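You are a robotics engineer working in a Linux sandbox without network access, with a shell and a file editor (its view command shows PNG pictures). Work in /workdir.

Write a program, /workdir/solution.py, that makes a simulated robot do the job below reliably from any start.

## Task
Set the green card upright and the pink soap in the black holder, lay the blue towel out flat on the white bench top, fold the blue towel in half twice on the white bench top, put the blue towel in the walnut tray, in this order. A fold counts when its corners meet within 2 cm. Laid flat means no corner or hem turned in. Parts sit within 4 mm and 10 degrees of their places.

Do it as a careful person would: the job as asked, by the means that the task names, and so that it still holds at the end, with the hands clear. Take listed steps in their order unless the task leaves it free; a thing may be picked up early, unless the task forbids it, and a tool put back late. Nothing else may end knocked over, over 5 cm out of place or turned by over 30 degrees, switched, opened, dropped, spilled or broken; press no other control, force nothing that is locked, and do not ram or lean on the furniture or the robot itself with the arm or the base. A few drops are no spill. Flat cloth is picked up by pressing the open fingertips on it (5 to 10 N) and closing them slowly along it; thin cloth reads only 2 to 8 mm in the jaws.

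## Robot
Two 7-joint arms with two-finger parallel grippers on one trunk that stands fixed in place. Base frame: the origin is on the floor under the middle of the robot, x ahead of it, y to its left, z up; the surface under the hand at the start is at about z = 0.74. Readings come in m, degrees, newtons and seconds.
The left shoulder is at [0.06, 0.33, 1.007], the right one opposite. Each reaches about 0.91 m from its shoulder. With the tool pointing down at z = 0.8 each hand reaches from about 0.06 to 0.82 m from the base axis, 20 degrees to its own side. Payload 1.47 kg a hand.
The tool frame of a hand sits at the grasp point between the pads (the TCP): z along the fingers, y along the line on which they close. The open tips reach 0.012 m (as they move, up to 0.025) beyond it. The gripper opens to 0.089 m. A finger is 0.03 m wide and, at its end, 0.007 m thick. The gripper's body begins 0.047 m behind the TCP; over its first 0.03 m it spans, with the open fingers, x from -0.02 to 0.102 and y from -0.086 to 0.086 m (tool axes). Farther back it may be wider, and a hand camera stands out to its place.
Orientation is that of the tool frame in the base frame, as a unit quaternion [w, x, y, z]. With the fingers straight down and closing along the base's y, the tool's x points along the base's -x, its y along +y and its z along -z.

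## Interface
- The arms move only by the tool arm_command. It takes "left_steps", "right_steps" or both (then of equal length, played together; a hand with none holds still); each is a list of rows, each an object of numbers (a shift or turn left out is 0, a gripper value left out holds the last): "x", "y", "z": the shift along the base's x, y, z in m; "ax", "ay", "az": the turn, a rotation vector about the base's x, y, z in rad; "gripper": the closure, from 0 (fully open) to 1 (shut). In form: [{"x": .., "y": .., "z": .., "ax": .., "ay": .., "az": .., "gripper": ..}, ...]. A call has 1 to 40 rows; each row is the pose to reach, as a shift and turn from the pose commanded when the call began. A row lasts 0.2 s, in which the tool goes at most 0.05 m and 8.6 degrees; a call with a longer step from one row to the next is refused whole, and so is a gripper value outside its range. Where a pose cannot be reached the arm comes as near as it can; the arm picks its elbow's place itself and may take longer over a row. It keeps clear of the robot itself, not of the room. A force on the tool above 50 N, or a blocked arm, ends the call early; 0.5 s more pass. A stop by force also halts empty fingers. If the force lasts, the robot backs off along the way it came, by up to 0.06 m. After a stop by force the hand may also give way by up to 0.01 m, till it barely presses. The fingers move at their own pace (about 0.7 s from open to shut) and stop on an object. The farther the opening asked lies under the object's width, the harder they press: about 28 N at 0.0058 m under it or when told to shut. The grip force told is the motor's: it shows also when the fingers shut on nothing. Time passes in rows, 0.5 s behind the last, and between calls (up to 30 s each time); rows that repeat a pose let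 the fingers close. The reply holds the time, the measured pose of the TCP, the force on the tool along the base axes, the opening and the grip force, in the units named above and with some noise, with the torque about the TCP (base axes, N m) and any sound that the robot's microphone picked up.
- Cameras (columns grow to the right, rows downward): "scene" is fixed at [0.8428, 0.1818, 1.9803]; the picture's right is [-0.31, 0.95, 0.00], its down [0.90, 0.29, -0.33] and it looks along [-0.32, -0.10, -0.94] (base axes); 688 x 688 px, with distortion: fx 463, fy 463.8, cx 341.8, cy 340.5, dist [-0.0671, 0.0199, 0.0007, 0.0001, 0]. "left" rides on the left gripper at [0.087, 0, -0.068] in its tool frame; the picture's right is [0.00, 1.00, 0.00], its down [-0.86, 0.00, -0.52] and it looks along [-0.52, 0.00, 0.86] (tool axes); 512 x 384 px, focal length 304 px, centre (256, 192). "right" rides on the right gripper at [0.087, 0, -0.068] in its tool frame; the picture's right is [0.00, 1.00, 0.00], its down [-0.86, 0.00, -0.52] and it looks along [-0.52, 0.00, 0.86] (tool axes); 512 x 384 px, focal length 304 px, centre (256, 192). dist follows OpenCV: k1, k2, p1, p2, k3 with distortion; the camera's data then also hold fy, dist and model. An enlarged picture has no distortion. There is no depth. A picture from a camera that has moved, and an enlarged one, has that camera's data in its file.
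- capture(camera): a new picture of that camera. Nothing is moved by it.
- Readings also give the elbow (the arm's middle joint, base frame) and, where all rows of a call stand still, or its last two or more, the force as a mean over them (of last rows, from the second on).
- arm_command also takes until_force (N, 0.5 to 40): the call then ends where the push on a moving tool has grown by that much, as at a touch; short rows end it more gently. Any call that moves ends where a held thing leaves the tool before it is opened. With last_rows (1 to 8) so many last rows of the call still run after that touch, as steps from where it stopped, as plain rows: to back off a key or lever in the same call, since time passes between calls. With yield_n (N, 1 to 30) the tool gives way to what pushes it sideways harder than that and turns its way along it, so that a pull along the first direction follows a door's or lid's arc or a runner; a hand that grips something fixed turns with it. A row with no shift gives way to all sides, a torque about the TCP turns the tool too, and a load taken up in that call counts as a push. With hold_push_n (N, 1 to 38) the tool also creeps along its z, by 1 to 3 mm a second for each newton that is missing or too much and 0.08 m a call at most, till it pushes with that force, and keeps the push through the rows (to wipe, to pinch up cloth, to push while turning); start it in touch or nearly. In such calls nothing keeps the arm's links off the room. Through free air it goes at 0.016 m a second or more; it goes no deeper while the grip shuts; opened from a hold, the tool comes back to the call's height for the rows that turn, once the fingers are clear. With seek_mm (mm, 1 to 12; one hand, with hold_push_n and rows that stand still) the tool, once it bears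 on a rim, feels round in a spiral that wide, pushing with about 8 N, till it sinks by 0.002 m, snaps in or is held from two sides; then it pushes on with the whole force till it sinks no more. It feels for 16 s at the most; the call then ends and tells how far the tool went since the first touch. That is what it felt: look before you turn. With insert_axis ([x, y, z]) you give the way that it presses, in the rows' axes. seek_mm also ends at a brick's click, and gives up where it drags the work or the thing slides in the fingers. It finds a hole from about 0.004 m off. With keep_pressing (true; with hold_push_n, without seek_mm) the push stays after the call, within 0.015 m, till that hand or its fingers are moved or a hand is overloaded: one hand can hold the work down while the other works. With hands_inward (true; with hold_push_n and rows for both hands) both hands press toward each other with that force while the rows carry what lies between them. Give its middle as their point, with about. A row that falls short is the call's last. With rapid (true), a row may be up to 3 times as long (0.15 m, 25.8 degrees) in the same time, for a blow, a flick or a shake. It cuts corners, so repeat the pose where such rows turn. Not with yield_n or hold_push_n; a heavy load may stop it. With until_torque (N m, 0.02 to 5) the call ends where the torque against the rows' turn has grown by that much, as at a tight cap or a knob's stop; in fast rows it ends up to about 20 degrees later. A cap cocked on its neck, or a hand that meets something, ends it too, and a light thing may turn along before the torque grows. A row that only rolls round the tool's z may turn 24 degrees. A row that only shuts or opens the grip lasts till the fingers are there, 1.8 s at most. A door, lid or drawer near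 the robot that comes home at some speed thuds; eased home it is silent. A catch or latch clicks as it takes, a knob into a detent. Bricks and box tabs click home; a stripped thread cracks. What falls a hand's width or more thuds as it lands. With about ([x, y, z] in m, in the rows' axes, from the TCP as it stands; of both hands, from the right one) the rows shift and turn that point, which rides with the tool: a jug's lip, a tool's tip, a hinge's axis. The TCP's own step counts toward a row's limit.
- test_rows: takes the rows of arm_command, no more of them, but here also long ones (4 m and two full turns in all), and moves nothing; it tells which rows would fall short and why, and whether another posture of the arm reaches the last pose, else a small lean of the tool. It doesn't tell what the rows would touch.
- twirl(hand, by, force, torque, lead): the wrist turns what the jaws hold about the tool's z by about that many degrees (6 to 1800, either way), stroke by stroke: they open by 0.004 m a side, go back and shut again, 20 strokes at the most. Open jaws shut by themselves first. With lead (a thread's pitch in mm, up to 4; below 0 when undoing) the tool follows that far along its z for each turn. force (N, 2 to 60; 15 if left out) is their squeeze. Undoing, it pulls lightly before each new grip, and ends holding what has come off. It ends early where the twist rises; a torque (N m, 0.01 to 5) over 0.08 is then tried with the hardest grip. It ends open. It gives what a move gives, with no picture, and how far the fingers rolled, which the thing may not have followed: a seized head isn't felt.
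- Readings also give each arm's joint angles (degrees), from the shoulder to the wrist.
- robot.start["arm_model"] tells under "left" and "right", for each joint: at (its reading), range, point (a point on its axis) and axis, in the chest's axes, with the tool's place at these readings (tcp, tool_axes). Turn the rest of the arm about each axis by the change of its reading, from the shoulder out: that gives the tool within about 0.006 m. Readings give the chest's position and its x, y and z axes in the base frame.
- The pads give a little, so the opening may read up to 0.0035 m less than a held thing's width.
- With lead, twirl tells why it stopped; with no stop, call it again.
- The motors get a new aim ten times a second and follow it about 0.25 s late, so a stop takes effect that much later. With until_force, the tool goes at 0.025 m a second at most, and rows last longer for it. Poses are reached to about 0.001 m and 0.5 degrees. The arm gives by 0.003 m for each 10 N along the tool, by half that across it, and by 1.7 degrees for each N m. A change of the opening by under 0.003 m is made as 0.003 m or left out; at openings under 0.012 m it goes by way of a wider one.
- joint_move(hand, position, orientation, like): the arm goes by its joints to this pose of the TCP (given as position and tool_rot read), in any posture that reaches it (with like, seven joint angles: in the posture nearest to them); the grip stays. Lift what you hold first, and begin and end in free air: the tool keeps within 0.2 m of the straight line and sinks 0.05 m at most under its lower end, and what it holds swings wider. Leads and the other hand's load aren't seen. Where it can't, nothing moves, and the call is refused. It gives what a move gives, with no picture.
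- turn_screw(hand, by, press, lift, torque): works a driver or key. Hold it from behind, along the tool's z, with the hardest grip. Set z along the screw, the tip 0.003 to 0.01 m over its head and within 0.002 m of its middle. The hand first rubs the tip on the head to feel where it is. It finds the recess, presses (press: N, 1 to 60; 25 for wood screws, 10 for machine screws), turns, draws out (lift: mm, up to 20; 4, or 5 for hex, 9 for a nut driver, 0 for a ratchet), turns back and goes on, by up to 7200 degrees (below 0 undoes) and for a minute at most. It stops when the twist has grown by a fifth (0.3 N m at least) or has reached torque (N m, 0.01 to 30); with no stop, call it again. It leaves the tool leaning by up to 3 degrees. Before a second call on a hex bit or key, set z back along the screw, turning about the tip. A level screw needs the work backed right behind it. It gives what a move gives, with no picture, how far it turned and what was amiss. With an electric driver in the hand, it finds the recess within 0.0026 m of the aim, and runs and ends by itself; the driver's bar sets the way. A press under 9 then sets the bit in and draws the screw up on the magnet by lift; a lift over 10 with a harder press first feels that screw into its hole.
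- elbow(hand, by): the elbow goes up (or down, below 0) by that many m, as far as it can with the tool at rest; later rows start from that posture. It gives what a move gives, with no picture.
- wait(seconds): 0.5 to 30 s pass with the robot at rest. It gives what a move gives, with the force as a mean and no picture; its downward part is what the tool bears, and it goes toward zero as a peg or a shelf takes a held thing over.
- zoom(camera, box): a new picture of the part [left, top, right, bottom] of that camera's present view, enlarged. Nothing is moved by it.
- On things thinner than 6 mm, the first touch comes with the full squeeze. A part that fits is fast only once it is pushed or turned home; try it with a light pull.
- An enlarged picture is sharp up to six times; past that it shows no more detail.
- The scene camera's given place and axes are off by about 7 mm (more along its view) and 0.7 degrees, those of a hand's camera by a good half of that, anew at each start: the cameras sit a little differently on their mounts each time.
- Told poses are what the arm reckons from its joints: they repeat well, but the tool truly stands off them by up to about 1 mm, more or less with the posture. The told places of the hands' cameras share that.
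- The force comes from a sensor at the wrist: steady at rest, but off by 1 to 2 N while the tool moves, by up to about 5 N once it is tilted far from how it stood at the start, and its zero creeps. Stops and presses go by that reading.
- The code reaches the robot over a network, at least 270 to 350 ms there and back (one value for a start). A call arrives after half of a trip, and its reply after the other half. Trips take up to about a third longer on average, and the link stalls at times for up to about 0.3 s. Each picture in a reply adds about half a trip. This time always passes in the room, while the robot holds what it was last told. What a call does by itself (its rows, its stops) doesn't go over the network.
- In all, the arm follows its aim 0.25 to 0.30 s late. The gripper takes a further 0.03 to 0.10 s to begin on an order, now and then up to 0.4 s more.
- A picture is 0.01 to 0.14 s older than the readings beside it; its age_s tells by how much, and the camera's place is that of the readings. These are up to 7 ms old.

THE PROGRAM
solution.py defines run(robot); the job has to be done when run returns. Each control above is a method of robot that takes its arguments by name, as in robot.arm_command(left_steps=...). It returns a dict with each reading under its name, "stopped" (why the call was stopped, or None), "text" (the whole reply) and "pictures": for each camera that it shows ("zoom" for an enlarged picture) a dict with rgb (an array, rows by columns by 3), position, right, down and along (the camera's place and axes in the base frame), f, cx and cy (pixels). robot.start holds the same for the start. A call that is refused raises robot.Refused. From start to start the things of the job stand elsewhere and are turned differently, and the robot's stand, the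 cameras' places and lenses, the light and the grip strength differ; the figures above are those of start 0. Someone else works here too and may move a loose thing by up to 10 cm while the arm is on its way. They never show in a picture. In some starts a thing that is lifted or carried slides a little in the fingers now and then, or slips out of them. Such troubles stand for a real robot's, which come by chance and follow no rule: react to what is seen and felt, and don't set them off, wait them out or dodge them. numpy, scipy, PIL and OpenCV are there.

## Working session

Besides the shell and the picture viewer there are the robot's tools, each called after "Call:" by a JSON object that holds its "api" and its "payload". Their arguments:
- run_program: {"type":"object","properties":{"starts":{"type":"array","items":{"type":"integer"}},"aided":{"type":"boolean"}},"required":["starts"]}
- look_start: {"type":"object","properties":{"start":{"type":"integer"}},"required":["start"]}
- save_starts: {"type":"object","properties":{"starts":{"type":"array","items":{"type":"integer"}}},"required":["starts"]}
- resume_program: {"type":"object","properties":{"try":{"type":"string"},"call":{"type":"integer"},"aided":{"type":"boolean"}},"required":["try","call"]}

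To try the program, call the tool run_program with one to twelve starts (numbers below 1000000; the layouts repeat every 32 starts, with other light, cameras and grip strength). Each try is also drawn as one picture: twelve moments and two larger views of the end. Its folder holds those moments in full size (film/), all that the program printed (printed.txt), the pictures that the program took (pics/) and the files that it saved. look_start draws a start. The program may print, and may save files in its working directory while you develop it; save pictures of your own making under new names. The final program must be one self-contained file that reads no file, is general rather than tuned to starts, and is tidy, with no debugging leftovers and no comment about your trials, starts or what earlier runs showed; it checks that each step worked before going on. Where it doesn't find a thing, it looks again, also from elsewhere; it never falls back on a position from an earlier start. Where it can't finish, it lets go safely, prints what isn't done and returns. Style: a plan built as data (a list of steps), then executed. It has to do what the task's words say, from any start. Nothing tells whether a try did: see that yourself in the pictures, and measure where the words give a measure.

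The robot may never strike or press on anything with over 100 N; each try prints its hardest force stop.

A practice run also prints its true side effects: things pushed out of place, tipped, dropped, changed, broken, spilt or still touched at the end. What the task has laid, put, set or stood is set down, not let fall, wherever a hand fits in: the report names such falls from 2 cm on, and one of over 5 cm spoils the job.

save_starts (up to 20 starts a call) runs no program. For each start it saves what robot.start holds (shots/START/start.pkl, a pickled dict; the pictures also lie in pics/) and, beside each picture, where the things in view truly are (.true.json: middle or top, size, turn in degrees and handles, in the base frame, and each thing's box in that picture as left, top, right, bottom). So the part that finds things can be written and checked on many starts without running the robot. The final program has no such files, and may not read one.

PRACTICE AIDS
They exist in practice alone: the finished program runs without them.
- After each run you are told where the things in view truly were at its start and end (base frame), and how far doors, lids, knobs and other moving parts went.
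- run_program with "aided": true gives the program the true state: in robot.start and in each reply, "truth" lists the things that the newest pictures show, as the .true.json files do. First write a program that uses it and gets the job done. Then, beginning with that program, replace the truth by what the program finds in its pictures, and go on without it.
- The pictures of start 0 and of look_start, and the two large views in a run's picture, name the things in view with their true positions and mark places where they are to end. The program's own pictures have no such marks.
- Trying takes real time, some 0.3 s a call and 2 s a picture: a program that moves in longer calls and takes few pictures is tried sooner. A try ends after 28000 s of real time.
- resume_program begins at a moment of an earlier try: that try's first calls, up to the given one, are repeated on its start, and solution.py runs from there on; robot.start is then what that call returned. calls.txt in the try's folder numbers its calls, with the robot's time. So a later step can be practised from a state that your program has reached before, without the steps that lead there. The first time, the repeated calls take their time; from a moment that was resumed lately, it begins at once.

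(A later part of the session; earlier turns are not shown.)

```bash
cd /workdir; ls; wc -l src/*; cat dev.py; cat solution.py; cat build.py
```

```text
build.py
chk.py
dev.py
e1.py
e2.py
e3.py
e4.py
e5.py
ed.py
ev.sh
ex.sh
final.py
lay.py
lg.sh
lg2.sh
mont.py
pc.py
pics
runs
sheet.py
shots
solution.py
src
src_v1
src_v2
src_v3
src_v4
src_v5
start0
t1.py
t10.py
t11.py
t12.py
t13.py
t14.py
t15.py
t2.py
t20.py
t21.py
t22.py
t23.py
t24.py
t25.py
t26.py
t27.py
t28.py
t3.py
t30.py
t31.py
t32.py
t33.py
t4.py
t40.py
t41.py
t42.py
t43.py
t44.py
t45.py
t46.py
t5.py
t50.py
t51.py
t52.py
t53.py
t54.py
t6.py
t60.py
t61.py
t62.py
t63.py
t64.py
t65.py
t7.py
t8.py
t9.py
v
variant
   157 src/a_base.py
   238 src/b_rig.py
   208 src/c_view.py
   211 src/d_shape.py
   122 src/e_outline.py
   192 src/f_station.py
   267 src/g_parts.py
   351 src/h_cloth.py
   224 src/i_flat.py
   345 src/j_fold.py
    70 src/k_plan.py
  2385 total
import glob, os, time, json
for _f in sorted(glob.glob('/workdir/src/*.py')):
    exec(compile(open(_f).read(), _f, 'exec'), globals())
np.set_printoptions(precision=4, suppress=True, linewidth=200)
def truth(r, name):
    st = r.state if hasattr(r,'state') else r
    for t in st.get('truth') or []:
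        if t['name']==name: return t
def proj(p, X):
    v=np.asarray(X)-p['position']; return np.array([p['cx']+p['f']*(v@p['right'])/(v@p['along']), p['cy']+p['f']*(v@p['down'])/(v@p['along'])])
def szoom(rig, X, half=0.25):
    p=rig.robot.start['pictures']['scene'] if 'scene' in rig.robot.start['pictures'] else None
    if p is None:
        p=rig.call('capture',camera='scene')['pictures']['scene']; rig.robot.start['pictures']['scene']=p
    u,w=proj(p,X); s=half*p['f']/((np.asarray(X)-p['position'])@p['along'])
    return rig.call('zoom',camera='scene',box=[int(max(u-s,0)),int(max(w-s,0)),int(min(u+s,688)),int(min(w+s,688))])
def log(*a):
    print(*a,file=open('log.txt','a'))
def show(rig, tag):
    s=rig.state
    log(f"[{s['clock']:.1f} rt{time.time()-T0:.0f}] {tag} {(s.get('stopped') or '')[:70]}", *[f"{h[0]}: p={rig.position(h).round(3)} F={rig.force(h)} o={rig.opening(h)}" for h in HANDS])
T0=time.time()

def xpinch(rig, poses, force=6, opening=0.04, n=2):
    rig.move({h:[p.but(z=max(p.position[2]+0.05,0.83),opening=opening),p] for h,p in poses.items()})
    P={h:p.but(z=0.748) for h,p in poses.items()}
    rig.move({h:[p] for h,p in P.items()},speed=0.1)
    P={h:rig.pose(h) for h in poses}
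    rig.play({h:[p]*3+[p.but(opening=o) for o in np.linspace(opening,0,n+1)[1:]] for h,p in P.items()},hold_push_n=force); show(rig,'pinched')
def near_heading(rig,h,pos,hd):
    az=rig.chain[h].azimuth(pos); return az+wrap(hd-az,180)
def park(rig):
    rig.move({'left':[Pose([0.25,0.55,1.0],45,opening=0.04)],'right':[Pose([0.25,-0.55,1.0],-45,opening=0.04)]})
def tc(rig):
    t=truth(rig,'blue towel'); C=np.array(t['own_corners']); log('  corners',C.tolist(),'open',t['lies_open'],'top',t['top_z'],'edges',np.linalg.norm(C-np.roll(C,-1,0),axis=1).round(3)); return C
def variant():
    n=int(open('/workdir/variant').read()); open('/workdir/variant','w').write(str(n+1)); log('variant',n); return n
def look(rig,half=0.3):
    c=truth(rig,'blue towel')['centre']; szoom(rig,c,half); return tc(rig)
def aside(rig,hands=HANDS):
    rig.move({h:[Pose([0.30,0.42*(1 if h=='left' else -1),0.95],rig.pose(h).heading,opening=0.04)] for h in hands})

def autolean(rig,h,p):
    d=np.asarray(p)-rig.chain[h].shoulder; r=np.linalg.norm(d[:2])
    for l in np.radians(np.arange(0,62,2)):
        if math.hypot(r-0.272*math.sin(l)-0.076*math.cos(l), d[2]+0.272*math.cos(l)-0.076*math.sin(l))<0.62: break
    return unit(d[:2])*math.degrees(l)
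def xfold(rig,src,dst,opening=0.04,inset=0.014,short=0.047,peak=0.35,zend=0.755,lean0=0):
    P={}; d={}
    for h in src:
        d[h]=unit(dst[h]-src[h]); p=at_height(src[h]+d[h]*inset,0.78)
        hd=near_heading(rig,h,p,angle_of(d[h])+90)
        P[h]=Pose(p,hd,direction(hd)*(lean0.get(h,0) if lean0 else 0))
    xpinch(rig,P,opening=opening)
    way={}
    for h in src:
        a=P[h].position[:2]; b=dst[h]-d[h]*short; L=np.linalg.norm(b-a)
        pts=[at_height(a+(b-a)*(0.5*(1-np.cos(t))/2+0.5*t/np.pi),0.745+(zend-0.745)*t/np.pi+peak*L*np.sin(t)) for t in np.linspace(0,np.pi,9)[1:]]
        way[h]=[P[h].but(position=q,lean=autolean(rig,h,q)) for q in pts]
    rig.move(way,speed=0.15); show(rig,'over'); look(rig,0.25)
    rig.move({h:[rig.pose(h).but(opening=0.04)]+[rig.pose(h).but(z=0.88,lean=autolean(rig,h,rig.pose(h).but(z=0.88).position))] for h in src},speed=0.2); show(rig,'released')
    aside(rig,list(src))
def epinch(rig,h,edge,d,force,opening,tilt,gap=0.003,z=0.752,sweep=0.0):
    p=at_height(edge+d*(opening/2-gap),z); P=Pose(p,near_heading(rig,h,p,angle_of(d)+90),d*tilt)
    rig.move({h:[P.but(z=0.81,opening=opening),P]})
    rig.play({h:[P]*4+[P.but(opening=opening*(1-s),shift=at_height(d*sweep*s,0)) for s in (0.33,0.67,1)]+[P.but(opening=0,shift=at_height(d*sweep,0))]},hold_push_n=force)
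    show(rig,f'pinch F{force} o{opening} t{tilt} g{gap} s{sweep}')
    return P
def fold2(rig,h,src,dst,mode,opening=0.05,F=10,short=0.06,peak=0.45,zend=0.775,endlean=0,inset=None):
    d=unit(dst-src)
    p=at_height(src+d*(inset if inset is not None else opening/2+0.002 if mode=='A' else 0.018),0.752)
    P=Pose(p,near_heading(rig,h,p,angle_of(d)+(90 if mode=='A' else 0)))
    rig.move({h:[P.but(z=0.83,opening=opening),P]})
    rig.play({h:[P]*4+[P.but(opening=opening*s) for s in (0.5,0)]},hold_push_n=F); show(rig,'pinched')
    a=p[:2]; b=dst-d*short; L=np.linalg.norm(b-a)
    ts=np.linspace(0,np.pi,9)[1:]
    pts=[at_height(a+(b-a)*(0.5*(1-np.cos(t))/2+0.5*t/np.pi),0.748+(zend-0.748)*t/np.pi+peak*L*np.sin(t)) for t in ts]
    rig.move({h:[P.but(position=q,lean=autolean(rig,h,q)-d*endlean*t/np.pi) for q,t in zip(pts,ts)]},speed=0.15); show(rig,'over'); rig.call('capture',camera=h); tc(rig)
    Q=rig.pose(h)
    rig.move({h:[Q.but(opening=0.06),Q.but(z=0.88,lean=autolean(rig,h,Q.but(z=0.88).position))]},speed=0.2)
    aside(rig,[h])

def hzoom(rig,h,X,half):
    A=rig.tool(h).axes; pos=rig.tool(h).origin+A@[0.087,0,-0.068]
    p=dict(position=pos,right=A@[0,1,0],down=A@[-0.857,0,-0.515],along=A@[-0.515,0,0.857],f=304,cx=256,cy=192)
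    u,w=proj(p,X); s=half*304/((np.asarray(X)-pos)@p['along'])
    u=np.clip(u,s,512-s); w=np.clip(w,0.75*s,384-0.75*s)
    return rig.call('zoom',camera=h,box=[int(u-s),int(w-0.75*s),int(u+s),int(w+0.75*s)])

def spread(C):
    return np.linalg.norm(C[:,None,:2]-C[None,:,:2],axis=2).max().round(4)
def press_close(rig,P,F,op):
    Q={h:rig.pose(h) for h in P}
    rig.play({h:[q]*5+[q.but(opening=op*s) for s in (0.75,0.5,0.25,0)] for h,q in Q.items()},hold_push_n=F); show(rig,'pinched')
def arc(a,b,z0,z1,peak,n=8):
    L=np.linalg.norm(b-a); ts=np.linspace(0,np.pi,n+1)[1:]
    return [at_height(a+(b-a)*(0.5*(1-np.cos(t))/2+0.5*t/np.pi),z0+(z1-z0)*t/np.pi+peak*L*np.sin(t)) for t in ts], ts/np.pi
def rot2(a): return np.array([[np.cos(np.radians(a)),-np.sin(np.radians(a))],[np.sin(np.radians(a)),np.cos(np.radians(a))]])
def offs(rig,ref):
    t=truth(rig,'blue towel'); C=np.array(t['own_corners'])[:,:2]; Q=np.array(t['corners'])[:,:2]
    E=Q-np.roll(Q,1,0); a=np.degrees(np.angle(np.sum(np.linalg.norm(E,axis=1)*np.exp(4j*np.arctan2(E[:,1],E[:,0]))))/4); a=ref+wrap(a-ref,90)
    o=(C-C.mean(0))@rot2(a)*1000
    log('  offs',o.round(0).astype(int).tolist(),'ang',round(a),'spread',spread(C),'open',t['lies_open'],'top',t['top_z'],'centre',t['centre']); return o
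def apinch(rig,P,d,op,w,F,n=8):
    Q={h:rig.pose(h) for h in P}; D={h:at_height(d[h] if isinstance(d,dict) else d,0) for h in P}
    rig.play({h:[q]*6+[q.but(opening=op-(op-w)*s,shift=D[h]*(op-w)*s/2) for s in np.linspace(0,1,n+1)[1:]]+[q.but(opening=0,shift=D[h]*(op-w)/2)] for h,q in Q.items()},hold_push_n=F); show(rig,'pinched')
def fit(rig,h,p): return p.but(lean=autolean(rig,h,p.position),opening=p.opening)
def home(rig,hands=HANDS):
    for h in hands:
        s=1 if h=='left' else -1
        P=Pose([0.30,0.52*s,1.0],38*s); q=rig.chain[h].solve(P.tcp,P.axes)
        x,y,z,w=Rotation.from_matrix(P.axes).as_quat()
        try: rig.call('joint_move',hand=h,position=P.tcp.tolist(),orientation=[w,x,y,z],like=np.degrees(q).tolist())
        except rig.robot.Refused as e: log('refused',e)
        log('home',h,rig.state['clock'],rig.joints(h),rig.state['stopped'])

import pickle, traceback
_call=Rig.call
def _counted(self,control,**a):
    r=_call(self,control,**a); self.n=getattr(self,'n',0)+1
    if control=='arm_command' and ('short' in r['text'] or 'not reach' in r['text']): log('   TEXT',self.n,r['text'][:300].replace('\n',' '))
    return r
Rig.call=_counted
SHAPES={s.name:s for s in (HOLDER,CARD,SOAP,TRAY)}
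def checkpoint(st,tag='',extra=None):
    n=st.rig.n; log(f'[{st.rig.state["clock"]:.0f} rt{time.time()-T0:.0f}] CK {n} {tag}')
    pickle.dump(dict(n=n,pics=st.pics,mount={h:(f.origin,f.axes) for h,f in st.eyes.mount.items()},cast=st.eyes.cast,offset=st.eyes.offset,low=st.bench.low,
        things={s.name:(f.origin,f.axes) for s,f in st.things.items()},held={h:(s.name,g.origin,g.axes) for h,(s,g) in st.held.items()},clutter=st.clutter,heap=st.heap,extra=extra,clock=st.rig.state['clock'],tcp=st.rig.tool('left').origin),open(f'ck_{n}.pkl','wb'))
def station(robot):
    if robot.start['clock']<0.01:
        st=_Station(robot); st.pics=robot.start['pictures']; st.extra=None; return st,True
    for f in sorted(glob.glob('/workdir/runs/*/ck_*.pkl'),reverse=True):
        if f.split('/')[3].split('_start')[1].split('_')[0]!=os.getcwd().split('_start')[1].split('_')[0]: continue
        d=pickle.load(open(f,'rb'))
        if (CK in f if CK else -0.6<robot.start['clock']-d['clock']<7 and np.linalg.norm(d['tcp']-robot.start['left_position'])<0.003): break
    else: raise Exception('no checkpoint %s'%robot.start['clock'])
    log('resumed',f)
    robot.start['pictures']=d['pics']; st=_Station(robot); st.gauged=set(HANDS); st.pics=d['pics']; st.rig.n=d['n']
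    st.eyes.mount={h:Frame(*v) for h,v in d['mount'].items()}; st.eyes.cast=d['cast']; st.eyes.offset=d['offset']; st.bench.low=d['low']
    st.things={SHAPES[n]:Frame(*v) for n,v in d['things'].items()}; st.held.update({h:(SHAPES[n],Frame(o,a)) for h,(n,o,a) in d['held'].items()})
    st.clutter=d['clutter']; st.heap=d['heap']; st.extra=d['extra']; return st,False
def load(run,n,cam=None):
    f=glob.glob(f'/workdir/runs/{run}/pics/{n:03d}_*.json'); f=[x for x in f if 'true' not in x][0]; p=json.load(open(f)); p['rgb']=cv2.imread(f[:-5]+'.png')[...,::-1]
    v=View(p); ck=sorted(glob.glob(f'/workdir/runs/{run}/ck_*.pkl')) or sorted(glob.glob(f'/workdir/runs/*_start{run.split("start")[1]}/ck_*.pkl'))
    if ck:
        d=pickle.load(open(ck[-1],'rb')); cam=cam or ('scene' if v.position[2]>1.6 else 'left'); v.cast=d['cast'][cam]
        v.position=v.position+(d['offset'][cam] if cam=='scene' else (v.axes@d['mount'][cam][1].T)@d['offset'][cam])
        v.bench=Bench.__new__(Bench); v.bench.low=d['low']
    return v
def dev_parts(F,hand,part,holder):
    T={t['name']:t for t in F.rig.state.get('truth') or []}; tool=F.rig.tool(hand); g=F.station.held[hand][1]
    if part.shape.name in T and HOLDER.name in T:
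        log('   err(tool axes) held',((tool@g).outward(UP*part.shape.size[2]/2)-T[part.shape.name]['centre'])@tool.axes*1000,'holder',(holder.origin+UP*0.015-T[HOLDER.name]['centre'])@tool.axes*1000)
def dev_draw(v,O,C=None,size=400,z=TOP+0.005):
    im=np.ascontiguousarray(O.grid.from_above(v,z)[0][...,::-1]); im=np.clip(im*(200/max(np.percentile(im,90),60)),0,255).astype(np.uint8); im[~O.seen]//=2
    k=size/im.shape[0]; im=cv2.resize(im,None,fx=k,fy=k,interpolation=cv2.INTER_AREA)
    P=lambda p: tuple(np.round(O.grid.index(p)*k).astype(int).tolist())
    for c in O.corners[:5]:
        if c.doubt>7: continue
        col=(0,200,0) if c.doubt<2 else (0,165,255)
        for e,l in zip(c.edges,c.lengths): cv2.line(im,P(c.tip),P(c.tip+e*min(l,0.08)),col,1,cv2.LINE_AA)
        cv2.putText(im,'%.1f'%c.doubt,tuple(np.add(P(c.tip),-c.inward*16+[-12,4]).astype(int).tolist()),0,0.45,(0,0,255),1,cv2.LINE_AA)
    if C is not None:
        for i,c in enumerate(C): cv2.putText(im,str(i),tuple(np.add(P(c),(-4,4)).tolist()),0,0.4,(0,255,255),1,cv2.LINE_AA)
    return im
def dev_truth(c):
    t=truth(c.rig,'blue towel'); return (np.array(t['own_corners']),t['lies_open']) if t and 'own_corners' in t else (None,None)
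def dev_outline(c,view,O):
    C,op=dev_truth(c); n=c.rig.n
    cv2.imwrite(f'o_{n:03d}.png',dev_draw(view,O,C))
    log(f'[{c.rig.state["clock"]:.0f} rt{time.time()-T0:.0f}] look {n} area {O.area/LENGTH/WIDTH:.2f} open {op}',*['| %.1f %s'%(k.doubt,'' if C is None else '#%d d%.0f'%(np.linalg.norm(C[:,:2]-k.tip,axis=1).argmin(),1000*np.linalg.norm(C[:,:2]-k.tip,axis=1).min())) for k in O.corners[:4] if k.doubt<6])
def dev_corner(c,hand,view,O,corner,near):
    C,op=dev_truth(c); n=c.rig.n
    cv2.imwrite(f'c_{n:03d}.png',dev_draw(view,O,C,250))
    if not near: return log('  close',n,hand,'none')
    k=near[0]; log('  close',n,hand,'doubt %.1f moved'%k.doubt,((k.tip-corner.tip)*1000).round(),'' if C is None else '#%d d%.1f'%(np.linalg.norm(C[:,:2]-k.tip,axis=1).argmin(),1000*np.linalg.norm(C[:,:2]-k.tip,axis=1).min()))
def dev_fold(F,tag):
    if tag=='down': F.rig.call('capture',camera=max(F.cloth.holding,key=lambda h:F.rig.position(h)[0]))
    t=truth(F.rig,'blue towel')
    if not t or 'own_corners' not in t: return
    C=np.array(t['own_corners']); R=rot2(F.cloth.yaw); Z=((C[:,2]-TOP)*1000).round().astype(int).tolist(); C=C[:,:2]
    if spread(C)>0.15:
        out=[]
        for a,b in((0,3),(1,2)):
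            lo,hi=(a,b) if Z[a]<Z[b] else (b,a); out.append((((C[lo]@R)[1]),((C[hi]-C[lo])@R*1000).round().astype(int).tolist()))
        log(f'[{F.rig.state["clock"]:.0f} rt{time.time()-T0:.0f}]',tag,'top-base L,R',[o[1] for o in sorted(out,reverse=True)],'z',Z,'open',t['lies_open'])
    else:
        o=np.array(getattr(F,'order',np.argsort(Z))); log(f'[{F.rig.state["clock"]:.0f} rt{time.time()-T0:.0f}]',tag,'layers',((C[o]-C[o[0]])@R*1000).round().astype(int).tolist(),'z',np.array(Z)[o].tolist(),'#',o.tolist(),'SPREAD %.1f'%(spread(C)*1000),'open',t['lies_open'],'top',t['top_z'])
def dev_sheet(F,z,tag):
    K=F.sheet(z); T=np.array([k.tip for k in K]); log('  sides',(np.linalg.norm(T-np.roll(T,-1,0),axis=1)*1000).round(),'yaw %.0f'%F.yaw,T.mean(0).round(3)); dev_fold(F,tag)
X=dict(sweep=0.021,op=0.05,F=8,inset=0.017,tilt=14,end=0,short=0.063,z=0.06,comb=None,nearer=0.005,ahead=0.02,peak=0.35,speed=0.16,first=[np.linspace(0.1, 0.7, 6)],legs=((0.8,0.9,1.0),(1.0,)),top=0.08,tgap=0.008,tF=10,ttilt=14,zc=0.09,lc=14,th=0.015,more=0,path=[(0.15,0.09,14),(0.07,0.09,14),(0,0.03,14)])
def vary(V):
    v=V[variant()%len(V)]; X.update(v); log(v)
def dev_side(F,hand='right'):
    rig=F.rig; t=truth(rig,'blue towel'); C=np.array(t['own_corners']).mean(0); way=direction(F.cloth.yaw)
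    rig.travel({hand:Pose(at_height(C[:2]-across(way)*0.05+way*0.0,TOP+0.07),F.cloth.yaw,opening=0.089)})
    rig.call('capture',camera=hand); rig.rise([hand],TOP+0.14)

_Station=Station
def Station(robot): return station(robot)[0]
BEGIN=None; CK=None
def dev_begin(st,c):
    e=st.extra
    if isinstance(e,dict): c.centre,c.yaw=e['centre'],e['yaw']
    return BEGIN if BEGIN is not None else e['index'] if isinstance(e,dict) else 0
STOP_AT=None; MAXT=1500; MAXBACK=1; _seen=[]
def dev_step(st,c,index,step):
    checkpoint(st,'STEP %d %s'%(index,step.words[:34]),dict(index=index,centre=c.centre,yaw=c.yaw))
    _seen.append(index); back=sum(b<a for a,b in zip(_seen,_seen[1:]))
    if index==STOP_AT or back>MAXBACK or st.rig.state['clock']-st.rig.robot.start['clock']>MAXT: log('STOPPED'); raise Stop()
_run=run
def run(robot):
    try: _run(robot)
    except Stop: pass
def dev_dump(F,tag,view,**k):
    d={a:getattr(view,a) for a in ('rgb','position','axes','focal','centre','dist','size','clear','cast')}
    pickle.dump(dict(view=d,truth=truth(F.rig,'blue towel'),yaw=F.cloth.yaw,**k),open(f'd_{F.rig.n:03d}_{tag}.pkl','wb'))
def dev_after(F,bases):
    if not truth(F.rig,'blue towel'): return
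    for h,b in bases.items():
        if h==max(HANDS,key=lambda h:F.rig.position(h)[0]): dev_dump(F,h,F.eyes.look(h,F.station.level_points(b.tip-0.07,b.tip+0.07,2)),base=b.tip,edges=b.edges)
def dev_measure(F,tips):
    t=truth(F.rig,'blue towel')
    if not t: return
    if t['lies_open']>0.7: return log('  TRUE open',t['lies_open'],'top',t['top_z'])
    dev_fold(F,'TRUE')
def dev_end(st,c,left):
    log(f'[{st.rig.state["clock"]:.0f} rt{time.time()-T0:.0f}] END',[s.words for s in left])
def lay(rig,tag,order=None):
    t=truth(rig,'blue towel'); C=np.array(t['own_corners']); o=np.array(order if order is not None else np.argsort(C[:,2]))
    log(f'[{rig.state["clock"]:.0f} rt{time.time()-T0:.0f}]',tag,'base',(C[o[0],:2]*1000).round(1).tolist(),'rel',((C[o]-C[o[0]])[1:,:2]*1000).round().astype(int).tolist(),'z',((C[o,2]-TOP)*1000).round().astype(int).tolist(),'SPREAD %.1f'%(spread(C)*1000),'top',t['top_z'])
    return C[o]
class Stop(BaseException): pass
def dev_over(F,bases):
    rig=F.rig
    if not truth(rig,'blue towel'): return
    far=max(F.cloth.holding,key=lambda h:rig.position(h)[0]); rig.call('capture',camera=far)
    C=np.array(truth(rig,'blue towel')['own_corners']); R=rot2(F.cloth.yaw); o=np.argsort(C[:,2])
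    if spread(C)<0.15:
        log('  OVER rel',((C[o]-C[o[0]])[1:,:2]@R*1000).round().astype(int).tolist(),'z',((C[o,2]-TOP)*1000).round().astype(int).tolist(),'hands',[((rig.position(h)-C[o[0]])[:2]@R*1000).round().astype(int).tolist() for h in (far,other(far))],"seen",((bases[far].tip-C[o[0],:2])@R*1000).round().tolist(),'base',(C[o[0],:2]*1000).round().tolist(),[rig.opening(h) for h in (far,other(far))])
def fold2_only(robot):
    st,_=station(robot); c=Cloth(st); dev_begin(st,c); F=Folder(c); F.second_fold(); lay(st.rig,'LANDED'); return F
def dev_film(F):
    if X.get('film'): F.rig.call('capture',camera=max(HANDS,key=lambda h:F.rig.position(h)[0]))
def dev_release(F,starts):
    rig=F.rig
    if not X.get('rel'): return
    P={h:rig.pose(h) for h in HANDS}; way=at_height(unit(sum(P[h].position-starts[h].position for h in HANDS)[:2]),0)
    rig.play({h:[p.but(way*f+UP*u,opening=o) for f,u,o in X['rel']] for h,p in P.items()}); F.cloth.holding.clear(); rig.rise(HANDS,TOP+0.14)
def quick2(robot):
    st,_=station(robot); c=Cloth(st); dev_begin(st,c); F=Folder(c); F.second_fold(); lay(st.rig,'LANDED'); return F
def nudge(rig,h,C,d,F,op,tilt,inx=0.025,gap=0.004,n=4):
    # left finger's inner face `gap` beyond the top layer's edge
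    P=Pose(at_height(C[3,:2]+(-inx,gap-op/2),TOP+0.026),0,(0,-tilt),opening=op)
    rig.travel({h:P},TOP+0.06)
    rig.play({h:[P]*3+[P.but((0,d*s/2,0),opening=op-d*s) for s in np.linspace(0,1,n+1)[1:]]+[P.but((0,d/2,0))]},hold_push_n=F); show(rig,'nudged')
    rig.call('capture',camera=h); lay(rig,'held',[3,0,1,2])
    rig.rise([h],TOP+0.09,0.08); rig.call('capture',camera=h); return lay(rig,f'F{F} d{d} op{op} tilt{tilt}',[3,0,1,2])
def worm(rig,h,C,d,F,op,inx=0.025,inset=0.012,n=5):
    P=Pose(at_height(C[3,:2]+(-inx,-inset-op/2),TOP+0.018),0,opening=op)
    rig.travel({h:P},TOP+0.06); S=np.linspace(0,1,n+1)[1:]
    rig.play({h:[P]*4+[P.but((0,d*s/2,0),opening=op-d*s) for s in S]+[P.but((0,d/2+d*s/2,0),opening=op-d+d*s) for s in S]+[P.but((0,d,0))]},hold_push_n=F); show(rig,'wormed')
    rig.call('capture',camera=h); lay(rig,'held',[3,0,1,2])
    rig.rise([h],TOP+0.09,0.08); rig.call('capture',camera=h); return lay(rig,f'worm F{F} d{d} op{op}',[3,0,1,2])
def tug(rig,h,C,d,F,op,inx=0.022,inset=0.01,z=0.04,n=4):
    P=Pose(at_height(C[3,:2]+(-inx,-inset-op/2),TOP+0.018),0,opening=op)
    rig.travel({h:P},TOP+0.06); S=np.linspace(0,1,n+1)[1:]
    rig.play({h:[P]*4+[P.but(opening=op-op*s) for s in S]},hold_push_n=F); show(rig,'pinched')
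    rig.go({h:[P.but(z=TOP+z),P.but((0,d,0),z=TOP+z),P.but((0,d,0),z=TOP+0.028)]},0.05)
    rig.call('capture',camera=h); lay(rig,'held',[3,0,1,2])
    Q=rig.pose(h); rig.play({h:[Q.but((0,op*s/2,0),opening=0.008+op*s) for s in S]})
    rig.rise([h],TOP+0.09,0.08); rig.call('capture',camera=h); return lay(rig,f'tug F{F} d{d} op{op}',[3,0,1,2])
def dev_layers(c,camera,view,corner,z,top,outer):
    t=truth(c.rig,'blue towel'); R=rot2(c.yaw); P=np.vstack([top,outer]); est=((outer-top)@R*1000).round().astype(int).tolist()
    d={a:getattr(view,a) for a in ('rgb','position','axes','focal','centre','dist','size','clear','cast')}
    pickle.dump(dict(view=d,truth=t,yaw=c.yaw,base=corner.tip,inward=corner.inward,z=z),open(f'l_{c.rig.n:03d}_{camera}.pkl','wb'))
    if not t or 'own_corners' not in t: return log('  layers',c.rig.n,camera,'est',est,'%.1f'%(spread(P)*1000))
    C=np.array(t['own_corners']); C=C[np.linalg.norm(C[:,:2]-corner.tip,axis=1)<0.1]; C=C[np.argsort(C[:,2])]
    if len(C): log('  layers',c.rig.n,camera,'est',est,'%.1f'%(spread(P)*1000),'| true',((C[1:,:2]-C[0,:2])@R*1000).round().astype(int).tolist(),'SPREAD %.1f'%(spread(C)*1000),'top err',((top-C[-1,:2])@R*1000).round().astype(int).tolist())
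def held_id(c,hand):
    C,_=dev_truth(c); return int(np.linalg.norm(C-c.rig.position(hand),axis=1).argmin())
def dev_trail(c,O,tag):
    C,op=dev_truth(c)
    if C is None: return
    h,=c.holding; a=held_id(c,h); p=c.rig.position(h)[:2]; out=[]
    for name,i in (('D',a^1),('B',3-a),('C',a^2)):
        near=[k for k in O.corners if np.linalg.norm(k.tip-C[i,:2])<0.018]
        out.append('%s r%.2f z%2.0f in%3.0f %s'%(name,np.linalg.norm(C[i,:2]-p),(C[i,2]-TOP)*1000,1000*np.linalg.norm(O.border-C[i,:2],axis=1).min(),'dbt%4.1f'%near[0].doubt if near else '  -    '))
    log('  TRAIL',c.rig.n,tag,h[0],'#%d'%a,'open %.2f'%op,'q3 %.0f'%c.rig.joints(h)[2],' | '.join(out))
def dev_held(c):
    if not truth(c.rig,'blue towel') and not getattr(c.rig,'aided',False): return
    c.rig.call('capture',camera='scene'); C,_=dev_truth(c)
    if C is None: return
    log('  HELD',*['%s #%d d%.0f o%.1f'%(h[0],held_id(c,h),1000*np.linalg.norm(C-c.rig.position(h),axis=1).min(),1000*c.rig.opening(h)) for h in c.holding])
def flat_only(robot):
    st=_Station(robot); st.pics=robot.start['pictures']; st.rig.aided=True; st.prepare(); c=Cloth(st); S=Spreader(c)
    try: execute2([Step("flat",S.spread,S.lies_flat,12)],st,c)
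    except Stop: pass
def execute2(steps,st,c):
    left=execute(steps,st,c); dev_end(st,c,left)
def dev_held(c):
    if not AIDED: return
    c.rig.call('capture',camera='scene'); C,_=dev_truth(c)
    if C is None: return
    log('  HELD',*['%s #%d d%.0f o%.1f'%(h[0],held_id(c,h),1000*np.linalg.norm(C-c.rig.position(h),axis=1).min(),1000*c.rig.opening(h)) for h in c.holding])
def run(robot):
    global AIDED
    AIDED='truth' in robot.start
    try: _run(robot)
    except Stop: pass
Rig.n=0
def shape4(F):
    o,K=F.cloth.sheet(TOP+0.018); T=np.array([k.tip for k in K]); log('  sides',(np.linalg.norm(T-np.roll(T,-1,0),axis=1)*1000).round(),'filled %.3f'%(o.area/cv2.contourArea(T.astype(np.float32)))); dev_fold(F,'TRUE'); F.rig.call('zoom',camera='scene',box=F.eyes.box('scene',F.station.level_points(T.mean(0)-0.15,T.mean(0)+0.15,2))) if hasattr(F.eyes,'box') else None
def one_hand(robot,hand,d,spring=0.058,z=0.06,twist=0,shift=0.0):
    st,_=station(robot); c=Cloth(st); dev_begin(st,c); F=Folder(c); rig=st.rig
    nl,nr,fr,fl=c.sheet(TOP+0.01)[1]; way=across(direction(c.yaw)); hem=unit(nr.tip-fr.tip); inward=across(-hem)
    mk=lambda k: Pinch(k.tip+d*hem+0.017*inward,hem,tilt=14*inward,height=0.017,sweep=0.021*inward)
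    facing=c.approach(hand,mk(fr))[1]; c.hover({hand:mk(fr)},{hand:facing})
    k=c.close_look(hand,fr,TOP+0.008) or fr
    c.pinch({hand:mk(k)},{hand:facing}); S={hand:rig.pose(hand)}
    base=fl.moved(k.tip-fr.tip+way*0.005); h2=unit(nl.tip-fl.tip)
    aim=lambda b:{hand:at_height(b.tip+(d-0.002+shift)*h2+spring*across(h2),TOP+z)}
    rig.go(F.arch(S,aim(base),np.linspace(0.1,0.7,6),14*way),0.12)
    base=c.close_look(hand,base,TOP+0.01,0.05) or base
    rig.go(F.arch(S,aim(base),(0.8,0.9,1.0),14*way),0.08); dev_fold(F,'over'); szoom(rig,at_height(base.tip,TOP),0.2)
    c.let_go([hand]); c.centre=c.centre+way*WIDTH/4; shape4(F); return F
def held_towel(robot):
    st,_=station(robot); c=Cloth(st); S=Spreader(c); rig=st.rig; S.choose_site()
    yaw=c.edge.__func__.__get__(c)() if False else None
    c.holding.update(left=0,right=0); yaw=c.edge()[1]
    for h in HANDS: c.holding[h]=0 if abs(wrap(rig.pose(h).heading-yaw+90*SIDE[h]))<90 else 180
    log('holding',c.holding,c.edge()); return st,c,S
def both(rig):
    for h in HANDS: rig.call('capture',camera=h)
def landed(robot):
    st,_=station(robot); c=Cloth(st); dev_begin(st,c); c.centre=np.array(truth(st.rig,'blue towel')['centre'][:2]) if truth(st.rig,'blue towel') else None; F=Folder(c)
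    return st,c,F
def state2(F,tag):
    rig=F.rig; rig.call('capture',camera='scene'); t=truth(rig,'blue towel'); C=np.array(t['own_corners']); R=rot2(F.cloth.yaw)
    if not hasattr(F,'order'): F.order=np.argsort(C[:,2])
    o=F.order; log(f'[{rig.state["clock"]:.0f}]',tag,((C[o[1:],:2]-C[o[0],:2])@R*1000).round().astype(int).tolist(),'base',(C[o[0],:2]@R*1000).round().astype(int).tolist(),'z',((C[o,2]-TOP)*1000).round().astype(int).tolist(),'SPREAD %.1f'%(spread(C)*1000),'top',t['top_z'])
def iron(F,hand,corner,z,x0,x1,inx,op=0.0,speed=0.06,lean=0):
    rig=F.rig; along=direction(F.cloth.yaw); way=across(along); p=lambda x:corner.tip-inx*along-x*way
    pin=Pinch(p(x0),-along,op,height=z,tilt=lean*way); fac=F.cloth.approach(hand,pin)[1]; a=F.cloth.pose_for(hand,pin,fac); b=F.cloth.pose_for(hand,Pinch(p(x1),-along,op,height=z,tilt=lean*way),fac)
    rig.travel({hand:a},TOP+0.08); rig.go({hand:[b]},speed); rig.rise([hand],TOP+0.09)
def midfold(F,hands):
    c=F.cloth; rig=F.rig; nl,nr,fr,fl=[k.tip for k in c.sheet(TOP+0.01)[1]]
    t=truth(rig,'blue towel'); C=np.array(t['own_corners'])[:,:2]; err=C.mean(0)-(fl+fr)/2; way=unit(fl-fr); along=-across(way); err=way*(err@way)
    far=(fl+fr)/2+err; near=(nl+nr)/2+err; near=far+along*((near-far)@along); log('err',err*1000,'near off',((nl+nr)/2+err-near)@way*1000)
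    Z=np.array(t['own_corners'])[:,2]; y=C@way; R_=np.argsort(y)[:2]; L_=np.argsort(y)[2:]; R_=R_[np.argsort(-Z[R_])]; L_=L_[np.argsort(Z[L_])]; F.order=np.r_[R_,L_]
    if len(hands)==2: pins={hands[0]:Pinch(near+X['dn']*along+X['off']*way,along,X['op'],X['F'],tilt=X['nl']*along,height=0.014),hands[1]:Pinch(far-X['df']*along+X['off']*way,-along,X['op'],X['F'],height=0.014)}
    else: pins={hands[0]:Pinch(near+X['dn']*along+X['off']*way,-along,X['op'],X['F'],height=0.014)}
    fac={h:c.approach(h,p)[1] for h,p in pins.items()}; c.hover(pins,fac); c.pinch(pins,fac)
    S={h:rig.pose(h) for h in pins}
    P=lambda st:{h:[rig.leaning(h,S[h].but(at_height(way*y,0),z=TOP+z,lean=pins[h].tilt+l*way),along) for y,z,l in st] for h in S}
    rig.go(P(X['up']),0.1); show(rig,'up'); state2(F,'hang')
    rig.go(P(X['lay']),0.08); state2(F,'down'); rig.call('capture',camera=hands[-1])
    c.let_go(list(S),0.06,-X['rs']*at_height(way,0)); state2(F,'LANDED')
def settle(F,stops,back):
    hand,towel=F.take_crease(); path=partial(F.carrying,hand,F.cloth.holding[hand]); bed=towel@Frame.level((0,-back,0),0)
    F.rig.go({hand:path(towel,stops[0])},0.12); state2(F,'  lifted'); F.rig.go({hand:path(bed,stops[1])},0.08); state2(F,'  down'); F.spread_crease(hand,bed); state2(F,'settled')
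def dev_state(F,tag):
    t=truth(F.rig,'blue towel')
    if not t or 'own_corners' not in t: return log('  ',tag)
    dev_fold(F,tag)
def dev_gap(F,top,outer,lowest,seen):
    t=truth(F.rig,'blue towel'); R=rot2(F.cloth.yaw)
    if not t or 'own_corners' not in t: return log('  GAP %.1f'%(F.gap*1000),'seen' if seen else 'kept',((lowest-top)@R*1000).round().tolist())
    C=np.array(t['own_corners']); C=C[np.argsort(C[:,2])]
    log('  GAP %.1f'%(F.gap*1000),'TRUE %.1f'%(spread(C)*1000),'seen' if seen else 'kept','base err',((lowest-C[0,:2])@R*1000).round().astype(int).tolist(),'top err',((top-C[-1,:2])@R*1000).round().astype(int).tolist(),'outer err',(((outer@R).max(0)-(C[:,:2]@R).max(0))*1000).round().astype(int).tolist(),((C[1:,:2]-C[0,:2])@R*1000).round().astype(int).tolist())
exec(open('/workdir/dev.py').read())
MAXT=950; MAXBACK=2
import glob,re
s=''.join(open(f).read() for f in sorted(glob.glob('/workdir/src/*.py')))
s=''.join(l for l in s.splitlines(True) if not l.rstrip().endswith('# DEV'))
open('/workdir/final.py','w').write(s); compile(s,'final','exec'); print(len(s.splitlines()),'lines')
```

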